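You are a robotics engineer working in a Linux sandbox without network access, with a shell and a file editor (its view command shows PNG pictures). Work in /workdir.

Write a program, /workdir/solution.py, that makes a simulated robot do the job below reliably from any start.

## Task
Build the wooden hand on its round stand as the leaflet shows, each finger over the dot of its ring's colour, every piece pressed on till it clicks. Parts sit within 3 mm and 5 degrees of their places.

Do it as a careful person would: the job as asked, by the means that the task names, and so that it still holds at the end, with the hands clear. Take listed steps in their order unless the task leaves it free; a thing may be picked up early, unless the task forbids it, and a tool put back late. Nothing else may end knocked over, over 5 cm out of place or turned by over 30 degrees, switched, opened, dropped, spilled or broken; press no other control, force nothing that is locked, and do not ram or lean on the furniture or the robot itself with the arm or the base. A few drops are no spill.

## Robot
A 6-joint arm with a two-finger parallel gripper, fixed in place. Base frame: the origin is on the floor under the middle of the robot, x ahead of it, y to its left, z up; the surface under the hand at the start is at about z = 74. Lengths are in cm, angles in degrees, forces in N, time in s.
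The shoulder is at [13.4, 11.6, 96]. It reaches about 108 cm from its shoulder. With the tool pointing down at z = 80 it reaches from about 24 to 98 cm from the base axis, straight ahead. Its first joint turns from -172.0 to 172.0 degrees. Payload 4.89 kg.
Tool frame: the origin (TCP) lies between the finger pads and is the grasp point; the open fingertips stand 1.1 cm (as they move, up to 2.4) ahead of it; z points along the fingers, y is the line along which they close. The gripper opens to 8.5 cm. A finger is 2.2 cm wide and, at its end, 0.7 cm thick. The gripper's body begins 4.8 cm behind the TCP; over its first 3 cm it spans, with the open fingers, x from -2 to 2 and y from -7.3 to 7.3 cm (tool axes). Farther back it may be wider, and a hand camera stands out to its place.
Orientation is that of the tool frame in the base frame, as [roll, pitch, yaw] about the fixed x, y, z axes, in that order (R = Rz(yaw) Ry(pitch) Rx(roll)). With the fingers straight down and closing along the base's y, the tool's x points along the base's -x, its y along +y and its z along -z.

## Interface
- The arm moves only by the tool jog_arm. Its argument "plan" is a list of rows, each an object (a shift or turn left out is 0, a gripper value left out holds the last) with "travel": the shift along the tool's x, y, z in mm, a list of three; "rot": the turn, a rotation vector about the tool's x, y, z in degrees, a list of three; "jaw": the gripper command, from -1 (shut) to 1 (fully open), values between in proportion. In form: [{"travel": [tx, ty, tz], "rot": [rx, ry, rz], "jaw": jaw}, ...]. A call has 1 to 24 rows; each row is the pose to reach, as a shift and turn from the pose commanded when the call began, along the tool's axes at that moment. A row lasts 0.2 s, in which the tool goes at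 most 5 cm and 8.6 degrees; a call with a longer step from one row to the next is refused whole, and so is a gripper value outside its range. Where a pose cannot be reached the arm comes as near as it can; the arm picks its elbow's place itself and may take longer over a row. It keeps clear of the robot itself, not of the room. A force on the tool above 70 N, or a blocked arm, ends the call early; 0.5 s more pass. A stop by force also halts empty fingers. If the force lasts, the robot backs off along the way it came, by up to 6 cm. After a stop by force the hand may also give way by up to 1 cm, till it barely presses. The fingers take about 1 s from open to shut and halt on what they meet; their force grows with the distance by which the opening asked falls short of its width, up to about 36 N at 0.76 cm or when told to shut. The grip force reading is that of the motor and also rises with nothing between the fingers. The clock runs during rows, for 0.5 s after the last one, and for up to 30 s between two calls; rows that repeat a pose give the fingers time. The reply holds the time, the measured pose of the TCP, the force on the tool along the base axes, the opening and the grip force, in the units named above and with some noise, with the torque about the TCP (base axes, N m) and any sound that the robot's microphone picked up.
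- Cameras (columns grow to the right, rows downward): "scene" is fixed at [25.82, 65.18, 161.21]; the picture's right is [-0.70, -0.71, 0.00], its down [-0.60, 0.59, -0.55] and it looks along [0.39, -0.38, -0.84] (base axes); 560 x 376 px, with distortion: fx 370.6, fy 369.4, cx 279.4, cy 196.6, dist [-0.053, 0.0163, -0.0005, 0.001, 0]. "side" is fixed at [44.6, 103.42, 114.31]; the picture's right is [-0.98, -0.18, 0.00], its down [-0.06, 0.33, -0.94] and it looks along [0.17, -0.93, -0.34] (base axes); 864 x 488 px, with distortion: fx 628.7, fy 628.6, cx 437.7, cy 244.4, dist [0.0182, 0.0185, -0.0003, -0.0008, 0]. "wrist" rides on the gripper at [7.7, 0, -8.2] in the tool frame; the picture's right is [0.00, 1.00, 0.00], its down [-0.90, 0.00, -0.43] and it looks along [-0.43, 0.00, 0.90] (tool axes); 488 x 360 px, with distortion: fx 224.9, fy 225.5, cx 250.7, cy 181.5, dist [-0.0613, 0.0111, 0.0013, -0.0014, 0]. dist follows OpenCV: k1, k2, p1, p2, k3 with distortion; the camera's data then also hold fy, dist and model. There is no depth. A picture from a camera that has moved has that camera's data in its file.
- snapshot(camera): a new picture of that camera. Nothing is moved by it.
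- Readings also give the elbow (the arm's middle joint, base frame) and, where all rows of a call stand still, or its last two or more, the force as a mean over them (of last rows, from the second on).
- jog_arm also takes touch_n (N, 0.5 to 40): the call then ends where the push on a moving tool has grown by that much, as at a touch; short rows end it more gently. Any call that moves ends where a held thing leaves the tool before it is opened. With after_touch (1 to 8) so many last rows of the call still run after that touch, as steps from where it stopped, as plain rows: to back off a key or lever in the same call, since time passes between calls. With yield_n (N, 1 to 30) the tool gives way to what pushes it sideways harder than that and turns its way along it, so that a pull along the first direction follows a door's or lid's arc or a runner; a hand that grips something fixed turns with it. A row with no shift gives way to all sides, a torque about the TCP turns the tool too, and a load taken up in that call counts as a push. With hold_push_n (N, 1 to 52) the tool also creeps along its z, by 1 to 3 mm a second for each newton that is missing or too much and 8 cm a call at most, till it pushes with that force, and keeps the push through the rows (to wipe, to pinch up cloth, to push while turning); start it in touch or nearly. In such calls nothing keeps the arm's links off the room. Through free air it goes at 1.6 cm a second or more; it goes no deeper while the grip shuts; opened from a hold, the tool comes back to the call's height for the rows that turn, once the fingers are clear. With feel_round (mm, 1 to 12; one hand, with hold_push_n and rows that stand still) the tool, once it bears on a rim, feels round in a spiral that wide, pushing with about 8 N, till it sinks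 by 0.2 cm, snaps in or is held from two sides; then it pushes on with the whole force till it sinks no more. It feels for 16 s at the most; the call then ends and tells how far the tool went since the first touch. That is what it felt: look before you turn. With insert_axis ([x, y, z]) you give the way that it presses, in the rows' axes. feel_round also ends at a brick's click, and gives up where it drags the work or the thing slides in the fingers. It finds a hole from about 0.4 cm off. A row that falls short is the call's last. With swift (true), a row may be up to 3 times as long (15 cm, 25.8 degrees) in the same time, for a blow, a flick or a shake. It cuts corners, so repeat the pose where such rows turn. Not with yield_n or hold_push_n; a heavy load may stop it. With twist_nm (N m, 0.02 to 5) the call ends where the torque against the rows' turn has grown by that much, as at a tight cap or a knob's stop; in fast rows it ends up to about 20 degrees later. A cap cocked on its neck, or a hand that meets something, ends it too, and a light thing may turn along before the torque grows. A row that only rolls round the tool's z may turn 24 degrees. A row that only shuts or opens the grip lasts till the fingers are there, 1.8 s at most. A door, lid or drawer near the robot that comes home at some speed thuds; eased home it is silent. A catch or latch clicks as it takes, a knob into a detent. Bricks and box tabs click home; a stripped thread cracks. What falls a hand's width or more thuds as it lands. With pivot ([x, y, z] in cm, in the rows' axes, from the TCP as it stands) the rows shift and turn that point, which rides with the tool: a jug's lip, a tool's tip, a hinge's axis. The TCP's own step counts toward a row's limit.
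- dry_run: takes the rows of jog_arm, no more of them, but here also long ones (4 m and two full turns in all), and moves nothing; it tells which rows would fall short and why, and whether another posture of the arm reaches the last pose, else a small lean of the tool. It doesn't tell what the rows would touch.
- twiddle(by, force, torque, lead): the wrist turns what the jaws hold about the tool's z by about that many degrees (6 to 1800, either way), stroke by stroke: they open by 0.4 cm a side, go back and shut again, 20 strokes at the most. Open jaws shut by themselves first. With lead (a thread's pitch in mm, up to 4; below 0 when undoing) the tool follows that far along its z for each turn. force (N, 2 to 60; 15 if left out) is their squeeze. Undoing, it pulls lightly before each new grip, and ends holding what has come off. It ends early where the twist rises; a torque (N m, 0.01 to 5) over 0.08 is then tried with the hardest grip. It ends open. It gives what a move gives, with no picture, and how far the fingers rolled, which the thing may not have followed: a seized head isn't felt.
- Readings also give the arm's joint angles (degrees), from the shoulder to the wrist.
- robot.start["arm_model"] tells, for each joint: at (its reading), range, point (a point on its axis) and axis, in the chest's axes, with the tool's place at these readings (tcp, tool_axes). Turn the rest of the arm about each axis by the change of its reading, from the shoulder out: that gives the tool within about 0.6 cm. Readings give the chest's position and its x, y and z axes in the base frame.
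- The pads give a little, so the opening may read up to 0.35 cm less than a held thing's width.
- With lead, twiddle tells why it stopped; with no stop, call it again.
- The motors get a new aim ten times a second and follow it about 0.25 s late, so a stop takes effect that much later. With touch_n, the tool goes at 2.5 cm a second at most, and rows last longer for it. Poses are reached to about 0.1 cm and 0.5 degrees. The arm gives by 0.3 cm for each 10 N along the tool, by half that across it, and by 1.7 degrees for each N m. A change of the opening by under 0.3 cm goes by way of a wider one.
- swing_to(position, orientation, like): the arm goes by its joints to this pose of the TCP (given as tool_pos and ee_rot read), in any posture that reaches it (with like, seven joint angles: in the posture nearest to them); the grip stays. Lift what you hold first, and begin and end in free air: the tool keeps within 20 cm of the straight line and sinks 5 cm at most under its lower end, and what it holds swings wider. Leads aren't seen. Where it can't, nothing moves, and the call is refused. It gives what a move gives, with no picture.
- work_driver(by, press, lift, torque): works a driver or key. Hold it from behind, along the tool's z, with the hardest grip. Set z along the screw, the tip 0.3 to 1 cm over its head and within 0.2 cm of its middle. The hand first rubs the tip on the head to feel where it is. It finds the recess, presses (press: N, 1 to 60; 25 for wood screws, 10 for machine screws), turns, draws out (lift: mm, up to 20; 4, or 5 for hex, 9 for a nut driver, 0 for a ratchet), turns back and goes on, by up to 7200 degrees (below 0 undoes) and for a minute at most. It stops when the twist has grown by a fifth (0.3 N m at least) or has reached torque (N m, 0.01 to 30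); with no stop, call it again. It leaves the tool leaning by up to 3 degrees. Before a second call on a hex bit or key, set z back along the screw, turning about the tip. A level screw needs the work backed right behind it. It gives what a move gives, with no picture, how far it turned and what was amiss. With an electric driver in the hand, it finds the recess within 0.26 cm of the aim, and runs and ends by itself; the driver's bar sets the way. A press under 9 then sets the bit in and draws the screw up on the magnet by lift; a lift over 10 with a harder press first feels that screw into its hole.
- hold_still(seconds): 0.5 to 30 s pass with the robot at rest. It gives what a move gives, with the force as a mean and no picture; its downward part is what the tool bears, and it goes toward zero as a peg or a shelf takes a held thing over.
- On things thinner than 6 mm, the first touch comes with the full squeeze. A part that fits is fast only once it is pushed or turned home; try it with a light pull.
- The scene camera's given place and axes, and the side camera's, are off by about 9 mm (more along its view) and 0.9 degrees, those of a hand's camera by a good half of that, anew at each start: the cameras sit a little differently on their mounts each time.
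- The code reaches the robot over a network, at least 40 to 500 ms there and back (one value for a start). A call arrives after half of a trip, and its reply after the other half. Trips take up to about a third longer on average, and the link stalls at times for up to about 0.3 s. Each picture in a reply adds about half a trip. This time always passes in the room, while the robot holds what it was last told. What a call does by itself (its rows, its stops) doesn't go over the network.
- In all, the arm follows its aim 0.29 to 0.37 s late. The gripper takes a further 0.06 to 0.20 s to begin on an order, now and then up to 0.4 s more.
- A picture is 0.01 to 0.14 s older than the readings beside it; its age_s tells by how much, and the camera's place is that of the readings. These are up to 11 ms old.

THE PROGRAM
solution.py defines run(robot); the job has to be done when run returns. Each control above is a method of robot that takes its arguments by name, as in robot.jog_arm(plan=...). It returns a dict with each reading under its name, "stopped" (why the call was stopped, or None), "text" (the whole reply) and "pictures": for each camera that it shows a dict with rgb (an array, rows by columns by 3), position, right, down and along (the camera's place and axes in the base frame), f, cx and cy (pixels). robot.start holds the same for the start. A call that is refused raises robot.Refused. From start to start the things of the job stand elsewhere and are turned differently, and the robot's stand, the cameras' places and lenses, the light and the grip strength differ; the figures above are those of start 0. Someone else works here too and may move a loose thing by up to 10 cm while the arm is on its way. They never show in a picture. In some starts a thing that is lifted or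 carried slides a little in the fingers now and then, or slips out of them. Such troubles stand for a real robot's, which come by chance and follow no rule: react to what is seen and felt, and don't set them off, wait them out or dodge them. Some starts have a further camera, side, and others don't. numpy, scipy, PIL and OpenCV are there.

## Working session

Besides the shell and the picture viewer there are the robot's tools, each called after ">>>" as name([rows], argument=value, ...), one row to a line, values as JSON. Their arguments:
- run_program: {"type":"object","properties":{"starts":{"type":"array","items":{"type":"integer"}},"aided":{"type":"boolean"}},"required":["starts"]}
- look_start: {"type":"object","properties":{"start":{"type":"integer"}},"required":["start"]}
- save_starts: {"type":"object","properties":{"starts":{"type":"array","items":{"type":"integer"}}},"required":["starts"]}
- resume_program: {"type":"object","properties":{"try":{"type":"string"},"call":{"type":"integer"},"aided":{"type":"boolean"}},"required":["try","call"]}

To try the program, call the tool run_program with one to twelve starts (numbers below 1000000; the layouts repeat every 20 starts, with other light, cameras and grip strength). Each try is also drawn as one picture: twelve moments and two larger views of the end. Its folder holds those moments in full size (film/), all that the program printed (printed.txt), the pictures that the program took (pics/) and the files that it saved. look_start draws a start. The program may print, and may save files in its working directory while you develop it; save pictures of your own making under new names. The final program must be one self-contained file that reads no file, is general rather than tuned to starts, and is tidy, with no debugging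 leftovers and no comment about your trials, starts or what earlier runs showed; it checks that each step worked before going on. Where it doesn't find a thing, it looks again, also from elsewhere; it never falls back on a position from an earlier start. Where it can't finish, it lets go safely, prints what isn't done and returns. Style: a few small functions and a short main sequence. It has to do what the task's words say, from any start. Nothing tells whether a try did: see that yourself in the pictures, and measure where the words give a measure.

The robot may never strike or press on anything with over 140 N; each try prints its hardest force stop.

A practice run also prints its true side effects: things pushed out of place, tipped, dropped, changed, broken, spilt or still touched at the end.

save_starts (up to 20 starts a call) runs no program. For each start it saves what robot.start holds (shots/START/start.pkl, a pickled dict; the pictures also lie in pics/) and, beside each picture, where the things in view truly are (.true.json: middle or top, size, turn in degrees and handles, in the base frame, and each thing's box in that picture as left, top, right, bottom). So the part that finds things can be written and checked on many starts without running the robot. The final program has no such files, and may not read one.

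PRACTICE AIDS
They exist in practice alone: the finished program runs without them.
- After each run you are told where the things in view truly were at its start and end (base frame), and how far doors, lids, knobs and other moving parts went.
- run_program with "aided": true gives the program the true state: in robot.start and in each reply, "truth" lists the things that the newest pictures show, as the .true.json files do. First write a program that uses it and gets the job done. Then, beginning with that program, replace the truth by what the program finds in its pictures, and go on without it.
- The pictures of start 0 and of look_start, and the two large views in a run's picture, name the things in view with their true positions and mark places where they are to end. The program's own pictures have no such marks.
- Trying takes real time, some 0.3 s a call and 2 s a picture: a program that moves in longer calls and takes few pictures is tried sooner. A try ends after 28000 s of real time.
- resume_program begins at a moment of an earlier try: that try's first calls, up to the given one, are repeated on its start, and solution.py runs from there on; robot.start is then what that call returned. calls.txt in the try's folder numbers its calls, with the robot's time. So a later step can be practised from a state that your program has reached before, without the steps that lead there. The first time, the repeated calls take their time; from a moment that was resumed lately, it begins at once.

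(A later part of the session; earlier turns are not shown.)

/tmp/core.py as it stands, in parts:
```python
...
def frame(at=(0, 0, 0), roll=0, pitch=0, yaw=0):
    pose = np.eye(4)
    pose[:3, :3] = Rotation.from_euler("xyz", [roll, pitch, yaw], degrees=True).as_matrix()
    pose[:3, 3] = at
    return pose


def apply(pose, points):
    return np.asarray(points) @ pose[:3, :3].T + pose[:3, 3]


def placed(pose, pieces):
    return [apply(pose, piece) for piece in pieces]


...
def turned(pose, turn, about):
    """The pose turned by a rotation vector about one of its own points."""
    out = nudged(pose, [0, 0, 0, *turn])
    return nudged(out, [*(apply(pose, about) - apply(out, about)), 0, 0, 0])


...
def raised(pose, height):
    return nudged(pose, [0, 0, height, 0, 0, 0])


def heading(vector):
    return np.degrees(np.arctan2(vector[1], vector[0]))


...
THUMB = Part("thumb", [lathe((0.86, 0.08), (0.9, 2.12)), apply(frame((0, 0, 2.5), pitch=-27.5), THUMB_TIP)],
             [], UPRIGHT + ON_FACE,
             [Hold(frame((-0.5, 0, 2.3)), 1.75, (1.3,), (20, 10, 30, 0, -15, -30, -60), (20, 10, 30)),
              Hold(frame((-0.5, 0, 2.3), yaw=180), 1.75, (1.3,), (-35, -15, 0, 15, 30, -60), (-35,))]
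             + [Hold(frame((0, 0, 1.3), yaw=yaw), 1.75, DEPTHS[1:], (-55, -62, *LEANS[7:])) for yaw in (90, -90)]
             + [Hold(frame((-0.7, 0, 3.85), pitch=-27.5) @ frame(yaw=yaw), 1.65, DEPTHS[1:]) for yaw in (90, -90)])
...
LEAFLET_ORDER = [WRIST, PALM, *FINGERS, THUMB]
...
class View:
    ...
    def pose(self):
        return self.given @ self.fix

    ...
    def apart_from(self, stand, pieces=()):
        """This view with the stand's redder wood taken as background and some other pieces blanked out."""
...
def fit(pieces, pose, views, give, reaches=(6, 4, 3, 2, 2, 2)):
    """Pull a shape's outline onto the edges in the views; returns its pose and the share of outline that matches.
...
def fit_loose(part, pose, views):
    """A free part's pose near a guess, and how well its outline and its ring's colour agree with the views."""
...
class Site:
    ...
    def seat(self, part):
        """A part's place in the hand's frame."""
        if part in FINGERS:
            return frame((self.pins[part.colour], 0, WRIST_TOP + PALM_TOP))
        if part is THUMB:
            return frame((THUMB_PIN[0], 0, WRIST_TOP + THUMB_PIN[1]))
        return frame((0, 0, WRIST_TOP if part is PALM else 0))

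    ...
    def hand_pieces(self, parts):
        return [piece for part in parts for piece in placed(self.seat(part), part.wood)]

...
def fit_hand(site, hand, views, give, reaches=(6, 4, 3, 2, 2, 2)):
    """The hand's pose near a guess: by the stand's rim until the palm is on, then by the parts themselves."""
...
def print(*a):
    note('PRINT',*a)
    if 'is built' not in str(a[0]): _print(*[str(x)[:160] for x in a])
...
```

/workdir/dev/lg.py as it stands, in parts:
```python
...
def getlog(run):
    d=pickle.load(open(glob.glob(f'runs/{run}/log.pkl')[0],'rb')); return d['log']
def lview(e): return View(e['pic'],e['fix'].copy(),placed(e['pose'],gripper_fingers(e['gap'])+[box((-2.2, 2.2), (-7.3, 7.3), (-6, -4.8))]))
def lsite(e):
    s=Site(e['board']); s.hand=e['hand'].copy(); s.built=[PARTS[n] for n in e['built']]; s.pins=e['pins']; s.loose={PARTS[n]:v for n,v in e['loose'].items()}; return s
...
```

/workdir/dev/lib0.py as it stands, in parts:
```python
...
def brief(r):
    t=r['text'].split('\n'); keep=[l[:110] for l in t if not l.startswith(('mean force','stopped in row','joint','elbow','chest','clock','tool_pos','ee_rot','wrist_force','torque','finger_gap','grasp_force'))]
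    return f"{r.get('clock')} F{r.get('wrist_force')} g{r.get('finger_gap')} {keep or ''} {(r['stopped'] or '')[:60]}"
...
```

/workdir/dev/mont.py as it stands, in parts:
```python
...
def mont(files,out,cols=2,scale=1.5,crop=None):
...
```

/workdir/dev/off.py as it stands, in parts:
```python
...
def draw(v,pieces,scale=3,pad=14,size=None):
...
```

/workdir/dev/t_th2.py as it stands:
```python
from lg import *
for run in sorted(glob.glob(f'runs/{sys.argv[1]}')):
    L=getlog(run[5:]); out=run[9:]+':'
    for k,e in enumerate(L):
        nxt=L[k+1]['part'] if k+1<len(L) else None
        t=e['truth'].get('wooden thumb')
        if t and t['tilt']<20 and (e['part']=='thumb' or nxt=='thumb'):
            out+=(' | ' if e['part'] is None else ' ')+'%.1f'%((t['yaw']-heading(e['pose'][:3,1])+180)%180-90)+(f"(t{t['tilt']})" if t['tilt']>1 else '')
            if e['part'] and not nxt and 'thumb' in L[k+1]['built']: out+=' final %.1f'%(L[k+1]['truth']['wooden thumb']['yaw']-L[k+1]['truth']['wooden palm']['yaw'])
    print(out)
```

```bash
cd /workdir && cat /tmp/drop1.txt; for s in 13 15; do echo == $s; sed -n '/inspected blue/,$p' runs/018_start$s/notes.txt | grep -v '   >' | grep -vE 'settled|track' | cut -c1-150 | head -$((s==13?26:75)); done
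```

```text
17 thumb X rel hand [-8. -0. -1.] r 55.0 board x -13.0 axis -77 near 1.0 t 5
2 blue- X rel hand [ 5.  6. -1.] r 77.0 board x -0.0 axis -65 near 1.2 t 14
0 palm X rel hand [14. -7. -1.] r 77.0 board x 9.0 axis 1 near 0.9 t 2
== 13
[237 p75 t502] inspected blue-ringed finger 0.94 0.02 0 [0.01,-0.01,-0.01,-0.0,-0.0,0.3] [64.91,36.57,76.62,0.0,-0.0,-89.9]
[243 p78 t515] seen thumb 0.96 [74.39,66.04,74.87,0.0,-0.0,30.9]
[243 p78 t515] chose thumb seat 0 20 1.00 [73.47,65.75,78.37,-170.0,20.0,-149.1]
[246 p79 t521] hover 0.96
[249 p79 t529] gripped 1.79 [-0.1,-0.2,2.2] [-0.07,0.08,0.06,0.0,0.1,-0.1]
[252 p80 t533] in hand 0.63 [0.03,0.08,-0.01,0.1,2.1,-0.0]
[254 p81 t538] in hand 0.60 [0.04,-0.03,-0.08,-0.0,0.6,0.0]
[259 p82 t550] touched  [-0.8,-0.3,1.4] [-0.24,-0.3,1.08,-0.1,-0.2,-0.2]
[260 p82 t557] felt heard: snap [-0.1,-0.1,0.9] [0.15,0.01,0.08,0.1,0.4,-0.1]
[270 p85 t572] inspected thumb 0.94 0.13 6.73 [0.04,-0.0,0.12,0.0,0.0,-6.8] [64.98,36.56,76.63,-0.0,-0.0,-89.9]
[270 p85 t572] PRINT thumb: it is not seen in its place (shift 0.1 cm, twist 7 degrees)
[275 p88 t578] seen thumb 0.96 [65.12,41.67,83.78,-0.0,0.0,-91.0]
[275 p88 t578] chose thumb seat 0 20 1.00 [65.14,42.61,87.3,-180.0,20.0,89.0]
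[279 p89 t585] hover 0.26
[279 p89 t585] PRINT thumb: it is no longer where it was
[286 p92 t595] seen thumb 0.96 [65.15,41.66,83.81,0.0,0.0,-89.3]
[286 p92 t595] chose thumb seat 0 20 1.00 [65.14,42.61,87.34,180.0,20.0,90.7]
[290 p93 t601] hover 0.26
[290 p93 t601] PRINT thumb: it is no longer where it was
[297 p96 t612] seen thumb 0.96 [65.11,41.66,83.79,0.0,-0.0,-91.2]
[297 p96 t612] chose thumb seat 0 20 1.00 [65.13,42.61,87.32,180.0,20.0,88.8]
[301 p97 t618] hover 0.23
[301 p97 t618] PRINT thumb: it is no longer where it was
[309 p100 t629] seen thumb 0.97 [65.07,41.66,83.78,0.0,0.0,-91.9]
[309 p100 t629] chose thumb seat 0 20 1.00 [65.1,42.6,87.31,180.0,20.0,88.1]
[314 p101 t637] hover 0.27
== 15
[247 p75 t624] inspected blue-ringed finger 0.95 0.02 0 [-0.0,0.01,-0.01,-0.0,0.0,1.6] [69.95,36.44,76.62,0.0,0.0,-90.0]
[253 p78 t639] seen thumb 0.84 [45.65,50.53,74.03,0.0,0.0,-9.1]
[253 p78 t639] chose thumb seat 0 10 0.50 [44.9,50.43,77.59,170.0,10.0,170.9]
[257 p79 t647] hover 0.91
[261 p79 t659] gripped 1.80 [-0.3,-0.8,2.0] [0.01,0.04,0.08,-0.2,-0.2,-0.0]
[264 p80 t664] in hand 0.58 [-0.01,-0.09,0.13,-0.2,-0.4,-0.0]
[266 p81 t670] in hand 0.63 [-0.03,-0.02,-0.05,-0.1,-0.3,-0.0]
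[274 p82 t691] touched heard: snap [-0.3,-0.9,-0.7] [-0.01,-0.04,0.01,0.4,-0.1,0.0]
[284 p85 t711] inspected thumb 0.92 0.10 6.28 [-0.03,-0.0,0.1,0.0,-0.0,6.1] [69.97,36.45,76.62,0.0,0.0,-89.8]
[284 p85 t711] PRINT thumb: it is not seen in its place (shift 0.1 cm, twist 6 degrees)
[289 p88 t719] seen thumb 0.96 [70.0,41.57,83.75,0.0,0.0,-78.5]
[289 p88 t719] chose thumb seat 0 20 1.00 [69.81,42.49,87.27,180.0,20.0,101.5]
[293 p89 t728] hover 0.52
[296 p89 t738] gripped 1.82 [0.3,-0.1,-0.1] [-0.03,-0.0,0.04,-0.0,0.0,0.3]
[299 p90 t743] in hand 0.67 [0.01,0.02,0.0,0.1,0.1,-0.0]
[302 p91 t748] in hand 0.70 [0.06,0.01,-0.04,0.1,1.5,-0.0]
[310 p92 t768] touched  [-0.2,0.6,0.7] [0.03,-0.03,0.98,-0.0,0.0,0.4]
[311 p92 t771] felt heard: snap [0.9,-0.3,1.8] [0.02,0.07,0.12,-0.0,0.2,0.5]
[321 p95 t790] inspected thumb 0.94 0.10 6.18 [0.03,0.01,0.1,0.0,0.0,-6.1] [69.96,36.41,76.61,0.0,0.0,-90.1]
[321 p95 t790] PRINT thumb: it is not seen in its place (shift 0.1 cm, twist 6 degrees)
[326 p98 t799] seen thumb 0.96 [70.0,41.55,83.77,0.0,0.0,-96.2]
[326 p98 t799] chose thumb seat 0 20 1.00 [70.1,42.49,87.29,180.0,20.0,83.8]
[330 p99 t808] hover 0.26
[330 p99 t808] PRINT thumb: it is no longer where it was
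[337 p102 t822] seen thumb 0.96 [70.14,41.54,83.75,0.0,0.0,-88.1]
[337 p102 t822] chose thumb seat 0 20 1.00 [70.11,42.48,87.27,180.0,20.0,91.9]
[342 p103 t832] hover 0.36
[346 p103 t844] gripped 1.75 [-3.0,0.0,0.0] [-0.12,0.07,-0.07,-0.1,0.3,-0.6]
[349 p104 t849] in hand 0.61 [0.07,0.04,0.04,0.2,0.2,-0.0]
[352 p105 t854] in hand 0.68 [-0.0,0.02,-0.05,0.2,-0.2,-0.0]
[357 p106 t868] touched  [0.8,-0.2,1.2] [0.06,0.15,1.11,-0.1,0.3,-0.2]
[358 p106 t872] felt heard: snap [0.4,-1.6,1.2] [0.21,0.08,0.13,-0.5,0.2,0.1]
[368 p109 t892] inspected thumb 0.92 0.09 7.24 [0.02,0.0,0.09,0.0,0.0,-6.5] [70.03,36.44,76.61,0.0,0.0,-90.8]
[368 p109 t892] PRINT thumb: it is not seen in its place (shift 0.1 cm, twist 7 degrees)
[373 p112 t900] seen thumb 0.96 [70.28,41.55,83.74,0.0,0.0,-89.0]
[373 p112 t900] chose thumb seat 0 20 1.00 [70.26,42.5,87.26,180.0,20.0,91.0]
[377 p113 t908] hover 0.39
[380 p113 t918] gripped 1.73 [-2.2,0.9,0.0] [-0.12,0.01,0.1,-0.0,0.6,-0.2]
[383 p114 t923] in hand 0.65 [0.01,0.04,-0.01,0.1,0.1,-0.0]
[386 p115 t929] in hand 0.70 [0.02,-0.01,0.02,0.1,0.1,-0.0]
[394 p116 t948] touched  [0.2,-0.4,1.3] [0.01,0.09,1.08,-0.5,-0.0,-0.2]
[395 p116 t955] felt heard: snap [0.1,1.6,2.0] [0.44,0.06,0.1,-0.0,1.1,-0.1]
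[405 p119 t974] inspected thumb 0.89 0.10 10.78 [0.0,0.02,0.09,0.0,0.0,-8.9] [70.14,36.45,76.61,0.0,0.0,-91.9]
[405 p119 t974] PRINT thumb: it is not seen in its place (shift 0.1 cm, twist 11 degrees)
[411 p122 t984] seen thumb 0.92 [70.42,41.55,83.73,-0.0,0.0,-95.0]
[411 p122 t984] chose thumb seat 0 20 1.00 [70.5,42.49,87.25,-180.0,20.0,85.0]
[415 p123 t993] hover 0.30
[415 p123 t993] PRINT thumb: it is no longer where it was
[422 p126 t1008] seen thumb 0.94 [70.42,41.55,83.72,-0.0,0.0,-94.4]
[422 p126 t1008] chose thumb seat 0 20 1.00 [70.49,42.49,87.24,-180.0,20.0,85.6]
[427 p127 t1018] hover 0.34
[427 p127 t1018] PRINT thumb: it is no longer where it was
[434 p130 t1032] seen thumb 0.93 [70.44,41.54,83.72,-0.0,0.0,-92.8]
[434 p130 t1032] chose thumb seat 0 20 1.00 [70.49,42.49,87.24,-180.0,20.0,87.2]
[439 p131 t1042] hover 0.35
[439 p131 t1042] PRINT thumb: it is no longer where it was
[446 p134 t1056] seen thumb 0.93 [70.43,41.57,83.73,-0.0,0.0,-94.3]
[446 p134 t1056] chose thumb seat 0 20 1.00 [70.5,42.51,87.26,-180.0,20.0,85.7]
[451 p135 t1066] hover 0.28
[451 p135 t1066] PRINT thumb: it is no longer where it was
[458 p138 t1080] seen thumb 0.92 [70.41,41.58,83.77,-0.0,0.0,-96.3]
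[458 p138 t1080] chose thumb seat 0 20 1.00 [70.51,42.51,87.29,-180.0,20.0,83.7]
[462 p139 t1089] hover 0.24
[462 p139 t1089] PRINT thumb: it is no longer where it was
[469 p142 t1103] seen thumb 0.93 [70.44,41.55,83.73,-0.0,0.0,-94.7]
[469 p142 t1103] chose thumb seat 0 20 1.00 [70.52,42.49,87.25,-180.0,20.0,85.3]
[474 p143 t1113] hover 0.29
[474 p143 t1113] PRINT thumb: it is no longer where it was
[481 p146 t1128] seen thumb 0.95 [70.45,41.58,83.75,-0.0,0.0,-93.6]
[481 p146 t1128] chose thumb seat 0 20 1.00 [70.51,42.52,87.27,-180.0,20.0,86.4]
[486 p147 t1138] hover 0.32
[486 p147 t1138] PRINT thumb: it is no longer where it was
[493 p150 t1152] seen thumb 0.94 [70.48,41.57,83.74,-0.0,0.0,-91.5]
[493 p150 t1152] chose thumb seat 0 20 1.00 [70.5,42.51,87.27,-180.0,20.0,88.5]
[498 p151 t1163] hover 0.37
```

```bash
cd /workdir && python3 dev/t_th2.py '018*'
```

```text
start1: | 0.3 1.3 0.9 | -1.5 -1.5 -1.7 -1.2 final -1.0
start13: | 3.6 -8.5(t8) -8.4(t2) -8.4(t2) final -9.0 | -8.1 -11.1(t4) -11.0(t3) -11.0(t3) final -10.0
start15: | -1.6 7.4(t9) 7.9(t2) 7.9(t2) final 8.0 | -3.3 -3.8 -8.0(t2) -8.0(t2) final -8.0 | -10.0 -9.7 -8.9 -9.0(t2) final -8.0 | -9.9 -9.9(t2) -9.9(t2) -9.9(t2) final -9.0 | -9.6 -9.6 -10.9(t3) -11.0(t2) final -9.0 | 0.3 0.3(t2) 6.1 6.1 final 8.0 | 4.2 5.1(t2) 4.8 4.8(t2) final 7.0
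start17: | -89.2 -85.2(t6) -85.4(t7) | -1.5 -1.6 -2.1 -2.1 final -2.0
start19: | -0.0 1.0 0.8 0.8 final 1.0
start33: | 4.2 -12.8(t7) -12.6(t3) -12.6(t3) final -13.0
start37: | -0.4 -0.4 -45.1(t15) -80.1(t4) 88.0(t2) | -0.4 -4.4 -4.9 -41.1(t9) -85.4(t4) | 1.1 0.7 1.1 1.1 final 1.0
start5: | -89.8 88.3(t3) 87.9(t4) | -0.0 -0.0 -0.1 -0.1 final 0.0
```

```bash
cd /workdir && cat > dev/t_seat.py <<'E'
from lg import *
def sets(pat='018*'):
    for run in sorted(glob.glob(f'runs/{pat}')):
        L=getlog(run[5:]); k=0; last=None
        while k<len(L)-2:
            e=L[k]; t=e['truth'].get('wooden thumb')
            if t and all(x['part'] is None and x['gap']>8 for x in L[k:k+3]) and abs(t['centre'][2]-86.4)<.2 and 'blue-ringed finger' in e['built']:
                yield run[9:],k,L[k:k+3],L[k+2]['truth']['wooden thumb']['yaw'],L[k+2]['truth']['wooden palm']['yaw']; k+=3
            else: k+=1
if __name__=='__main__':
    ims=[]
    for run,k,es,ty,py in sets():
        if (run,k) in (('start13',82),('start15',82),('start5',0)) or run=='start19':
            s=lsite(es[0]); others=placed(s.hand,s.hand_pieces(LEAFLET_ORDER[:6]))
            T=s.hand@s.seat(THUMB)@frame(yaw=ty-heading(s.hand[:3,0]))
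            for e in es:
                v=lview(e).apart_from(s.hand,others); ims.append(draw(v,placed(T,THUMB.wood),size=420,pad=25))
    mont(ims,'v/a.png',3,1)
E
python3 dev/t_seat.py
```

```text
(no output)
```

View /workdir/v/a.png

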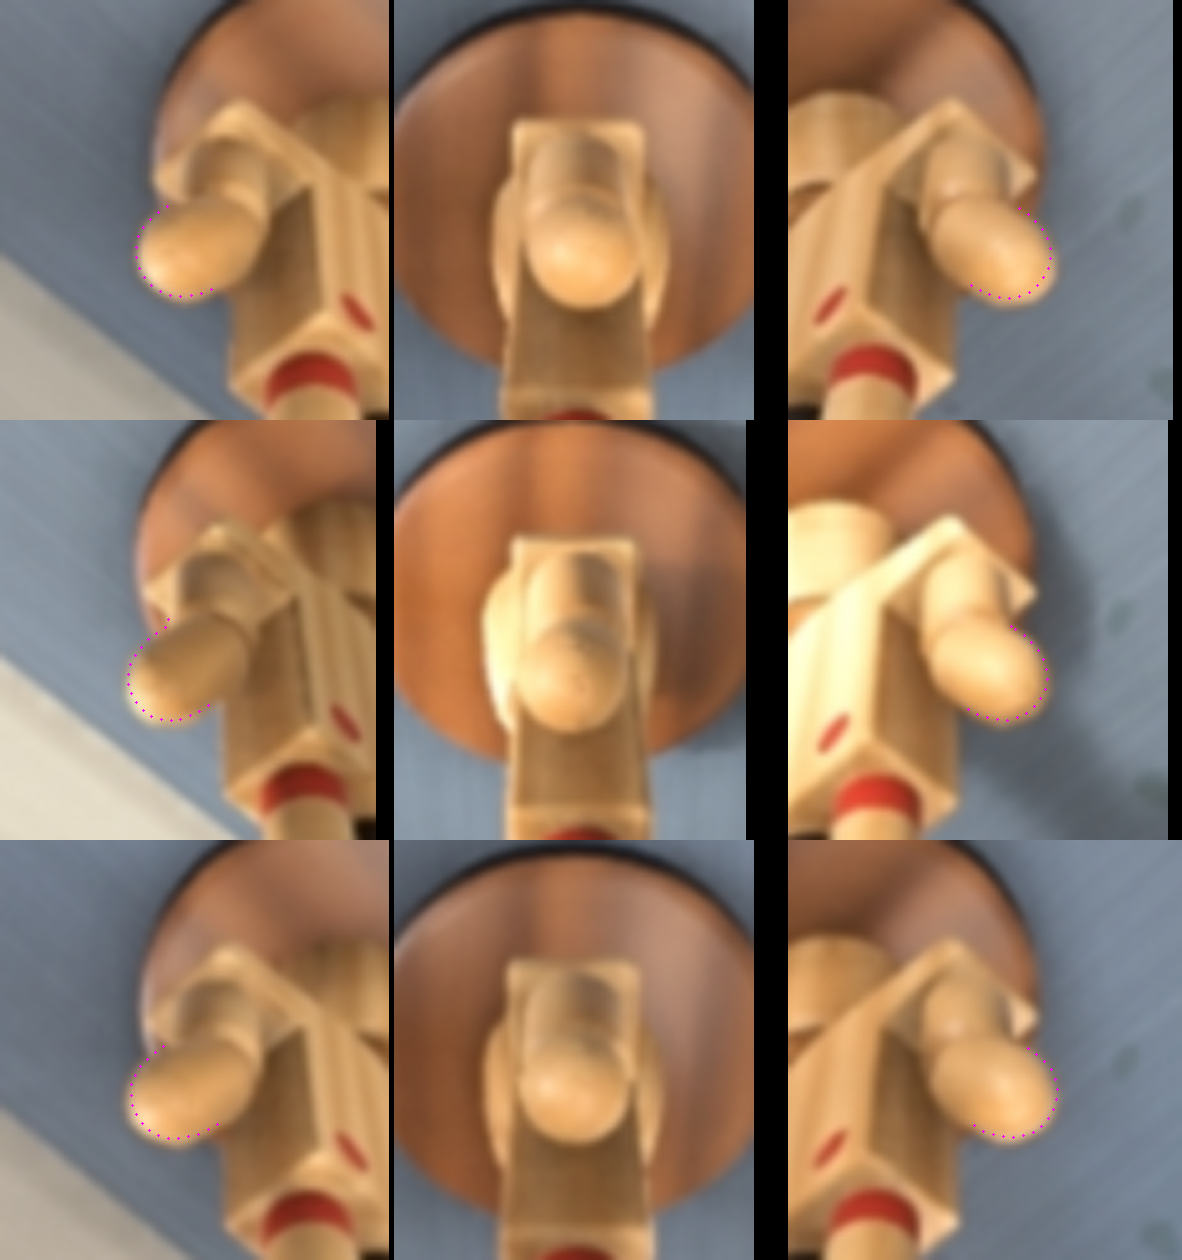

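```bash
cd /workdir && cat > dev/t_seat2.py <<'E'
from t_seat import *
res={}
for run,k,es,ty,py in list(sets())+list(sets('017*'))+list(sets('016*')):
    s=lsite(es[0]); vs=[lview(e) for e in es]; out=[]
    if min(norm(v.pose[:3,3]-apply(s.hand@s.seat(THUMB),THUMB.middle)) for v in vs)>30: continue
    for name,nb in (('all',7),('no thumb',6)):
        s.built=LEAFLET_ORDER[:nb]; hand,hm=fit_hand(s,s.hand,vs,0.5)
        alone=[v.apart_from(hand,placed(hand,s.hand_pieces(LEAFLET_ORDER[:6]))) for v in vs]
        for g in ([.01,.01,.2],[.01,.01,.01],[.05,.05,.2]):
            T,m=fit(THUMB.wood,raised(hand@s.seat(THUMB),0.1*(g[2]<.1)),alone,g+[.1,.1,20],(5,4,3,2,2,2,2))
            res.setdefault((name,str(g)),[]).append((ty,heading(T[:3,0])-ty,heading(T[:3,0])-heading(hand[:3,0])-(ty-py),heading(hand[:3,0])-py,m,run))
for k,r in res.items():
    a=np.array([x[:5] for x in r]); print(k,len(a),'abs err %.2f sd %.2f | rel %.2f sd %.2f max %.1f| hand %.2f sd %.2f | m %.2f'%(a[:,1].mean(),a[:,1].std(),a[:,2].mean(),a[:,2].std(),abs(a[:,2]).max(),a[:,3].mean(),a[:,3].std(),a[:,4].min()),'slope',np.polyfit(a[:,0],a[:,2],1)[0].round(2))
r=res['no thumb','[0.01, 0.01, 0.2]']; print(' '.join(f'{x[5][5:]}:{x[0]:.0f}/{x[2]:.1f}' for x in r))
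E
python3 dev/t_seat2.py; cat /tmp/drop1.txt
```

```text
('all', '[0.01, 0.01, 0.2]') 57 abs err 0.39 sd 0.70 | rel 0.24 sd 0.77 max 2.1| hand 0.15 sd 0.19 | m 0.86 slope -0.03
('all', '[0.01, 0.01, 0.01]') 57 abs err 0.41 sd 0.66 | rel 0.26 sd 0.73 max 1.9| hand 0.15 sd 0.19 | m 0.87 slope -0.02
('all', '[0.05, 0.05, 0.2]') 57 abs err 0.51 sd 0.70 | rel 0.36 sd 0.78 max 2.2| hand 0.15 sd 0.19 | m 0.87 slope -0.04
('no thumb', '[0.01, 0.01, 0.2]') 57 abs err 0.04 sd 0.67 | rel -0.17 sd 0.73 max 1.7| hand 0.21 sd 0.18 | m 0.87 slope 0.02
('no thumb', '[0.01, 0.01, 0.01]') 57 abs err 0.04 sd 0.61 | rel -0.16 sd 0.66 max 1.6| hand 0.21 sd 0.18 | m 0.88 slope 0.03
('no thumb', '[0.05, 0.05, 0.2]') 57 abs err 0.18 sd 0.59 | rel -0.02 sd 0.66 max 1.6| hand 0.21 sd 0.18 | m 0.87 slope 0.02
1:-91/-1.0 13:-99/0.1 13:-99/-1.1 13:-99/-0.4 13:-99/-0.4 13:-99/-0.9 13:-99/-1.3 13:-99/-0.4 13:-99/-0.5 13:-99/-1.0 13:-99/-0.9 13:-99/-0.7 13:-99/-0.8 13:-99/-0.0 13:-99/-0.4 13:-99/-1.0 13:-100/-0.9 15:-82/0.2 15:-82/0.6 15:-98/-0.5 15:-98/-0.1 15:-98/-0.0 15:-99/-0.2 15:-99/-0.3 15:-101/-0.0 15:-101/1.4 15:-101/0.5 15:-101/1.3 15:-101/1.7 15:-101/0.0 15:-101/0.8 15:-101/0.4 15:-101/0.9 15:-101/-1.2 15:-101/0.4 15:-84/0.5 15:-84/1.3 15:-84/-0.2 17:-92/-0.8 19:-89/-1.4 33:-103/-0.5 33:-103/-0.5 33:-103/-1.2 33:-103/0.0 33:-103/-0.5 33:-103/-0.7 33:-103/-0.9 33:-103/0.0 33:-103/0.3 33:-103/0.4 33:-103/0.0 33:-103/0.3 33:-103/-0.3 33:-103/-1.1 33:-103/-0.1 37:-88/1.0 5:-90/0.8
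17 thumb X rel hand [-8. -0. -1.] r 55.0 board x -13.0 axis -77 near 1.0 t 5
2 blue- X rel hand [ 5.  6. -1.] r 77.0 board x -0.0 axis -65 near 1.2 t 14
0 palm X rel hand [14. -7. -1.] r 77.0 board x 9.0 axis 1 near 0.9 t 2
2 wrist X rel hand [23.  4. -1.] r 92.0 board x 18.0 axis -42 near 11.7 t 2
```

```bash
cd /workdir && sed -n '/inspected blue/,$p' runs/018_start37/notes.txt | grep -vE 'settled|track|surveyed|hover|PRINT' | sed 's/stopped in row//; s/; the commanded pose is now the measured one//' | cut -c1-130
```

```text
[233 p75 t492] inspected blue-ringed finger 0.94 0.04 0 [-0.0,-0.03,-0.02,-0.0,0.0,1.8] [54.98,36.47,76.65,-0.0,0.0,-89.5]
[241 p78 t507] seen thumb 0.92 [60.06,47.27,74.89,0.0,-0.0,41.5]
[241 p78 t507] chose thumb upright 1 0 1.00 [59.69,46.94,78.49,-180.0,-0.0,41.5]
[246 p79 t520] gripped 1.79 [1.0,0.0,-0.2] [0.01,0.05,0.06,-0.0,0.0,-0.1]
[249 p80 t524] in hand 0.69 [0.01,0.01,-0.01,-0.0,0.6,0.0]
[251 p80 t530]    > jog_arm ['heard: thud']  16: the held thing left the tool [48.91, 48.89, 89.74] 0.01
[267 p87 t567] seen thumb 0.87 [52.58,47.98,75.76,90.0,-0.0,37.2]
[273 p90 t587] seen thumb 0.87 [52.55,47.98,75.74,90.0,-0.0,37.4]
[273 p90 t587] chose thumb lying 2 -120 1.00 [52.66,47.84,77.69,-180.0,-30.0,-52.6]
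[281 p91 t632] gripped 1.74 [-0.2,0.5,0.4] [-0.06,0.01,0.01,0.1,0.3,-0.0]
[284 p92 t636] in hand 0.59 [-0.03,0.03,-0.04,-0.1,1.4,0.1]
[286 p92 t641]    > jog_arm ['heard: thud'] None [40.72, 49.91, 88.49] 0.0
[287 p93 t641] in hand 0.01 [-0.02,0.0,-0.03,-0.0,-0.5,0.0]
[288 p93 t642]    > jog_arm []  1: the held thing left the tool [40.72, 49.91, 88.5] 0.0
[304 p100 t679] seen thumb 0.73 [40.9,41.42,75.05,90.0,-0.0,-153.8]
[310 p103 t703] seen thumb 0.65 [40.86,41.51,75.18,92.3,-8.1,-154.8]
[310 p103 t703] chose thumb upright 2 -62 1.00 [40.07,43.83,77.05,-170.7,29.9,119.8]
[317 p104 t719] gripped 1.78 [0.4,0.2,-0.3] [0.06,0.02,-0.02,0.1,0.1,0.2]
[320 p105 t724] in hand 0.43 [0.11,-0.03,0.17,0.0,-3.0,-0.1]
[324 p106 t736] in hand 0.36 [-0.32,-0.03,0.46,0.0,-2.1,-0.2]
[327 p106 t745]    > jog_arm []  8: the force on the tool changed by as much as was asked; the commanded pose now lies on the row'
[327 p106 t745] put down [-0.1,0.1,0.1] [0.06,0.06,0.11,0.2,-0.0,-0.2]
[337 p109 t766] seen thumb 0.80 [40.13,42.1,74.95,90.0,-0.0,-12.7]
[343 p112 t777] seen thumb 0.84 [40.13,42.08,74.94,90.0,-0.0,-12.8]
[343 p112 t777] chose thumb upright 2 -62 1.00 [39.6,39.79,76.93,-180.0,28.0,-102.8]
[349 p113 t792] gripped 1.80 [0.5,0.4,-0.1] [0.01,0.0,0.03,0.1,-0.1,-0.3]
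[352 p114 t796] in hand 0.75 [0.02,-0.01,0.11,-0.1,-3.1,-0.2]
[356 p115 t805] in hand 0.73 [0.09,0.05,0.05,-0.0,-0.2,0.1]
[358 p115 t810]    > jog_arm []  2: the held thing left the tool [39.52, 44.54, 81.76] 0.02
[358 p115 t810] put down [0.5,0.6,0.5] [-0.03,-0.04,5.5,0.2,-0.1,0.2]
[375 p122 t850] seen thumb 0.83 [43.38,37.36,74.96,-90.0,-0.0,128.4]
[382 p125 t873] seen thumb 0.80 [43.4,37.36,74.93,-90.0,-0.0,128.0]
[382 p125 t873] chose thumb upright 3 -62 1.00 [41.55,35.91,76.92,180.0,28.0,-142.0]
[388 p126 t888] gripped 1.80 [0.0,-0.6,0.6] [-0.06,0.04,-0.02,-0.1,-0.2,-0.0]
[391 p127 t893] in hand 0.70 [0.11,-0.01,-0.11,0.0,-3.8,-0.0]
[395 p128 t902] in hand 0.76 [0.05,0.04,0.11,-0.0,0.2,0.1]
[398 p128 t911]    > jog_arm []  9: the force on the tool changed by as much as was asked; the commanded pose now lies on the row'
[398 p128 t911] put down [0.9,0.0,0.2] [-0.05,-0.03,-0.02,-0.0,-0.1,-0.1]
[408 p131 t932] seen thumb 0.95 [38.57,36.4,74.02,0.0,-0.0,172.3]
[408 p131 t932] chose thumb upright 0 10 1.00 [39.29,36.3,77.61,180.0,10.0,-7.7]
[415 p132 t953] gripped 1.82 [-0.2,0.4,-0.3] [-0.0,-0.01,-0.09,-0.1,0.1,0.1]
[418 p133 t958] in hand 0.48 [-0.0,0.02,0.12,-0.1,0.6,-0.0]
[421 p134 t964] in hand 0.62 [-0.03,0.02,-0.01,0.1,3.1,0.0]
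[424 p134 t974]    > jog_arm []  10: the force on the tool changed by as much as was asked; the commanded pose now lies on the row
[424 p134 t974] put down [0.7,-0.9,0.0] [0.01,-0.01,-0.03,-0.0,-0.2,-0.1]
[434 p137 t994] seen thumb 0.94 [39.3,36.56,74.05,0.0,-0.0,37.9]
[434 p137 t994] chose thumb seat 0 20 1.00 [38.55,35.98,77.57,180.0,20.0,-142.1]
[441 p138 t1010] gripped 1.81 [0.6,0.0,0.0] [-0.02,-0.05,0.03,-0.2,0.2,0.2]
[443 p138 t1015]    > jog_arm []  6: the held thing left the tool [38.79, 36.0, 89.25] 0.0
[460 p145 t1055] seen thumb 0.72 [38.84,33.64,75.04,90.0,-0.0,-11.3]
[466 p148 t1080] seen thumb 0.72 [38.98,33.51,75.06,90.0,-0.0,-14.5]
[466 p148 t1080] chose thumb upright 2 -55 1.00 [38.33,31.0,76.9,-180.0,35.0,-104.5]
[474 p149 t1101] gripped 1.77 [-0.2,0.2,0.3] [-0.03,0.06,0.01,0.1,-0.0,0.4]
[477 p150 t1105] in hand 0.36 [0.04,0.01,0.1,-0.0,-0.5,-0.0]
[481 p151 t1114] in hand 0.32 [0.11,0.0,0.33,0.0,2.4,-0.0]
[484 p151 t1124]    > jog_arm []  9: the force on the tool changed by as much as was asked; the commanded pose now lies on the row
[484 p151 t1124] put down [-0.1,0.2,0.4] [-0.01,0.1,0.05,-0.0,-0.1,0.1]
[494 p154 t1144] seen thumb 0.80 [40.06,35.86,74.92,90.0,-0.0,-12.4]
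[500 p157 t1154] seen thumb 0.83 [40.04,35.87,74.94,90.0,-0.0,-12.5]
[500 p157 t1154] chose thumb upright 2 -62 1.00 [39.53,33.57,76.92,-180.0,28.0,-102.5]
[506 p158 t1169] gripped 1.82 [0.2,0.0,0.5] [0.04,-0.04,0.06,-0.4,0.1,-0.1]
[508 p158 t1174]    > jog_arm []  6: the held thing left the tool [39.58, 33.65, 88.72] 0.0
[525 p165 t1214] seen thumb 0.88 [41.42,40.35,74.93,90.0,-0.0,11.5]
[532 p168 t1239] seen thumb 0.88 [41.43,40.34,74.96,90.0,-0.0,11.6]
[532 p168 t1239] chose thumb upright 2 -55 1.00 [41.96,37.8,76.8,-180.0,35.0,-78.4]
[539 p169 t1258] gripped 1.81 [0.7,0.0,0.4] [0.04,-0.04,0.04,0.1,-0.1,-0.3]
[542 p170 t1262] in hand 0.74 [0.07,-0.0,0.09,-0.1,-4.0,-0.1]
[545 p171 t1269] in hand 0.69 [0.06,0.02,0.08,-0.0,-0.2,-0.0]
[548 p171 t1280]    > jog_arm []  12: the force on the tool changed by as much as was asked; the commanded pose now lies on the ro
[548 p171 t1280] put down [-0.1,0.5,0.5] [-0.03,-0.05,-0.13,-0.2,-0.2,0.1]
[558 p174 t1300] seen thumb 0.96 [39.3,42.36,74.04,0.0,-0.0,2.0]
[558 p174 t1300] chose thumb seat 0 20 1.00 [38.36,42.32,77.56,180.0,20.0,-178.0]
[566 p175 t1317] gripped 1.82 [0.0,0.4,0.3] [0.0,-0.05,0.06,0.1,0.0,0.3]
[569 p176 t1321] in hand 0.64 [0.02,-0.02,-0.03,-0.2,1.1,0.0]
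[571 p177 t1326] in hand 0.69 [0.02,-0.0,-0.02,-0.1,-0.5,-0.0]
[577 p178 t1339]    > jog_arm []  9: the force on the tool changed by as much as was asked; the commanded pose now lies on the row
[577 p178 t1339] touched  [0.7,1.0,0.1] [-0.03,0.06,0.99,-0.3,-0.2,0.2]
[578 p178 t1341]    > jog_arm ['heard: snap']  10: it sank and bears again, or is held from two sides [54.95, 42.57, 87.31] 1.82
[578 p178 t1341] felt heard: snap [-0.1,0.0,1.5] [0.02,0.12,0.12,-0.4,-0.2,0.2]
[588 p181 t1357] inspected thumb 0.94 0.10 0.77 [-0.01,-0.0,0.1,0.0,-0.0,1.0] [54.97,36.44,76.65,-0.0,0.0,-89.4]
```

```bash
cd /workdir && python3 - <<'E'
import sys; sys.path.insert(0,'dev')
from lg import *
L=getlog('018_start37')
for k in (103,104,105,106,148,149,150,151):
    t=L[k-1]['truth']['wooden thumb']; print(k,t['centre'],t['yaw'],t['tilt'],t['foot_top_z'])
E
python3 dev/lg.py 018_start37 4 2.2 150,70,350,290 103 104 105 106 148 149 150 151
```

```text
103 [40.1, 44.2, 74.9] -142.0 79 [72.8, 77.0]
104 [40.1, 44.2, 74.9] -142.0 79 [72.8, 77.0]
105 [40.0, 44.0, 86.6] -142.0 81 [84.6, 88.7]
106 [39.0, 42.6, 88.5] 42.0 15 [85.5, 91.4]
148 [37.9, 31.0, 74.9] -1.0 79 [72.8, 77.0]
149 [37.9, 31.0, 74.9] -1.0 79 [72.8, 77.0]
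150 [38.0, 30.7, 86.7] -4.0 81 [84.7, 88.7]
151 [39.1, 36.3, 88.5] 42.0 9 [85.7, 91.4]
```

View /workdir/v/a.png

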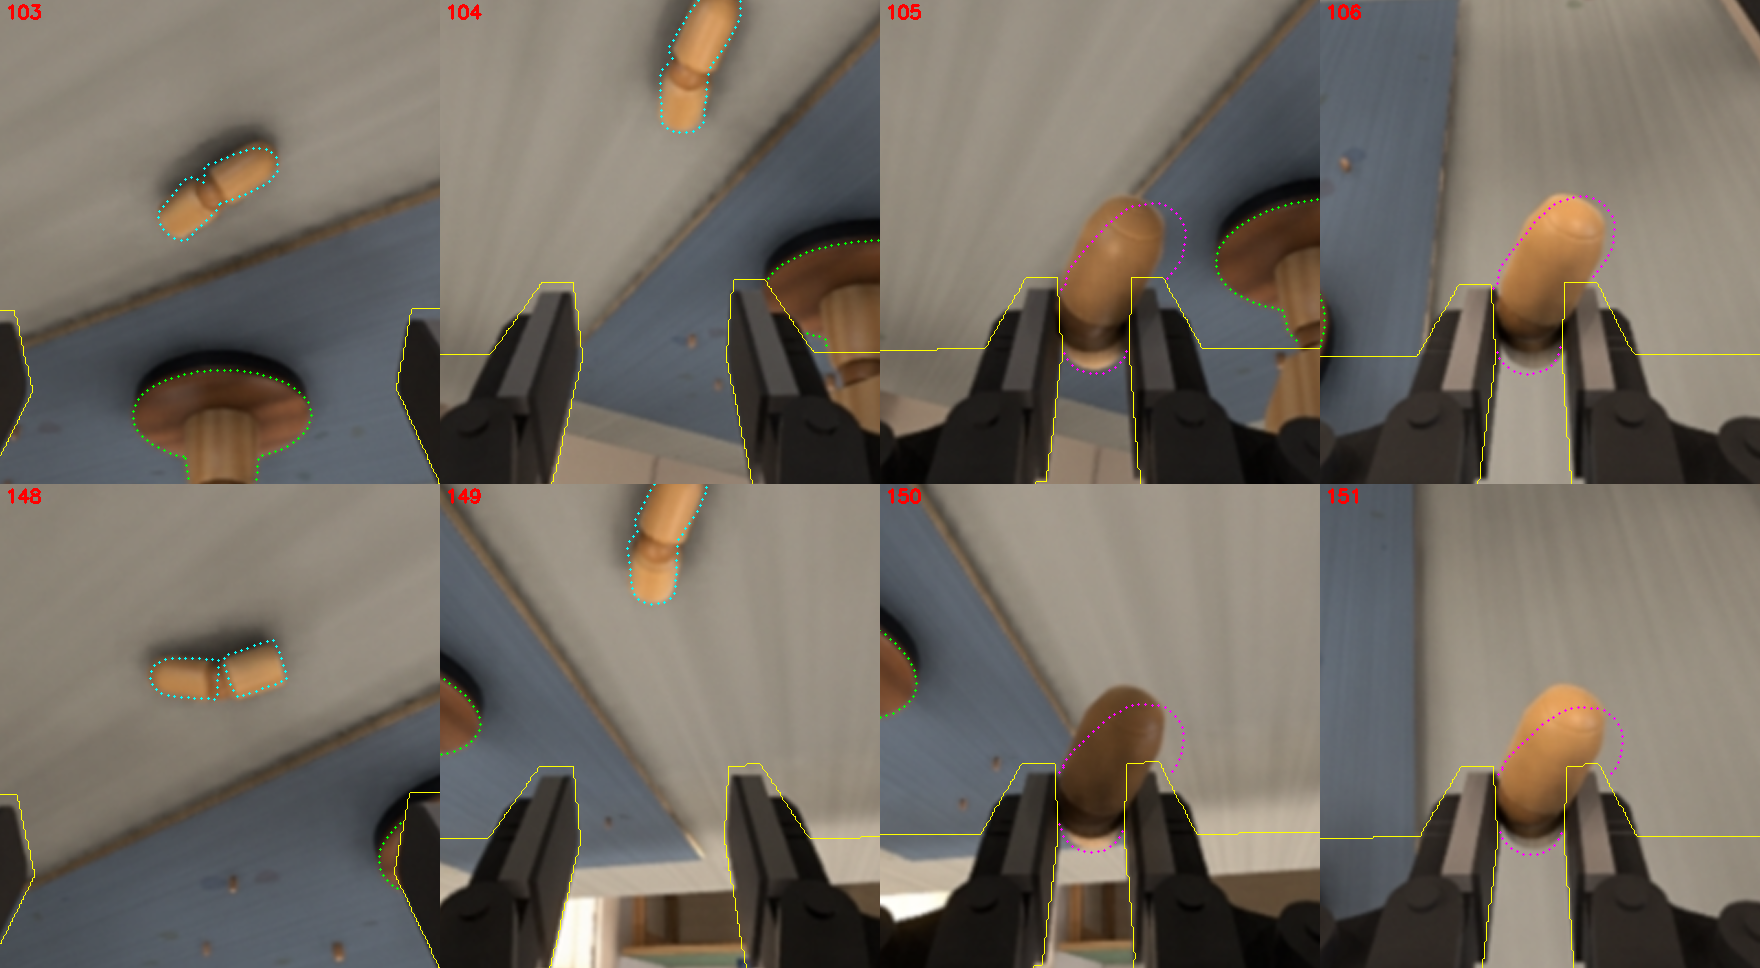

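```bash
cd /workdir && cat > dev/t_roll.py <<'E'
from lg import *
import itertools
chord=np.array([-np.sin(np.radians(13.5)),0,np.cos(np.radians(13.5))])
for run,k in (('018_start37',103),('018_start37',148),('018_start37',112),('018_start37',125),('018_start37',90)):
    L=getlog(run); s=lsite(L[k]); vs=[lview(e).apart_from(s.hand,placed(s.hand,s.hand_pieces(s.built))) for e in L[k-3:k]]
    P=s.loose[THUMB]; out=[]
    for phi in range(-90,91,15):
        T=turned(P,P[:3,:3]@chord*np.radians(phi),THUMB.middle); T,m=fit_loose(THUMB,T,vs); T,m=fit_loose(THUMB,T,vs); out.append((m,phi,T))
    out.sort(key=lambda o:-o[0]); print(k,L[k-1]['truth']['wooden thumb']['tilt'],' | '.join(f'{m:.2f} {phi} up{T[2,:3].round(2)} low{apply(T,THUMB.points)[:,2].min():.2f}' for m,phi,T in out[:3]))
E
python3 dev/t_roll.py; cat /tmp/drop1.txt
```

```text
103 79 0.90 45 up[0.85 0.5  0.19] low74.05 | 0.89 60 up[0.87 0.45 0.19] low74.06 | 0.89 75 up[0.9  0.39 0.2 ] low74.05
148 79 0.85 60 up[0.85 0.49 0.2 ] low74.07 | 0.85 75 up[0.89 0.4  0.21] low74.08 | 0.84 45 up[0.79 0.58 0.18] low74.08
112 90 0.85 15 up[0.2  0.98 0.04] low74.06 | 0.84 0 up[0.08 1.   0.01] low74.07 | 0.84 30 up[0.4  0.91 0.09] low74.03
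125 90 0.80 -30 up[ 0.36 -0.93  0.07] low74.04 | 0.80 -15 up[ 0.16 -0.99  0.02] low74.08 | 0.80 0 up[ 0.01 -1.   -0.02] low74.04
90 90 0.87 15 up[0.25 0.97 0.06] low74.84 | 0.87 30 up[0.44 0.89 0.11] low74.76 | 0.86 0 up[ 0.01  1.   -0.02] low74.87
17 thumb X rel hand [-8. -0. -1.] r 55.0 board x -13.0 axis -77 near 1.0 t 5
2 blue- X rel hand [ 5.  6. -1.] r 77.0 board x -0.0 axis -65 near 1.2 t 14
0 palm X rel hand [14. -7. -1.] r 77.0 board x 9.0 axis 1 near 0.9 t 2
2 wrist X rel hand [23.  4. -1.] r 92.0 board x 18.0 axis -42 near 11.7 t 2
```

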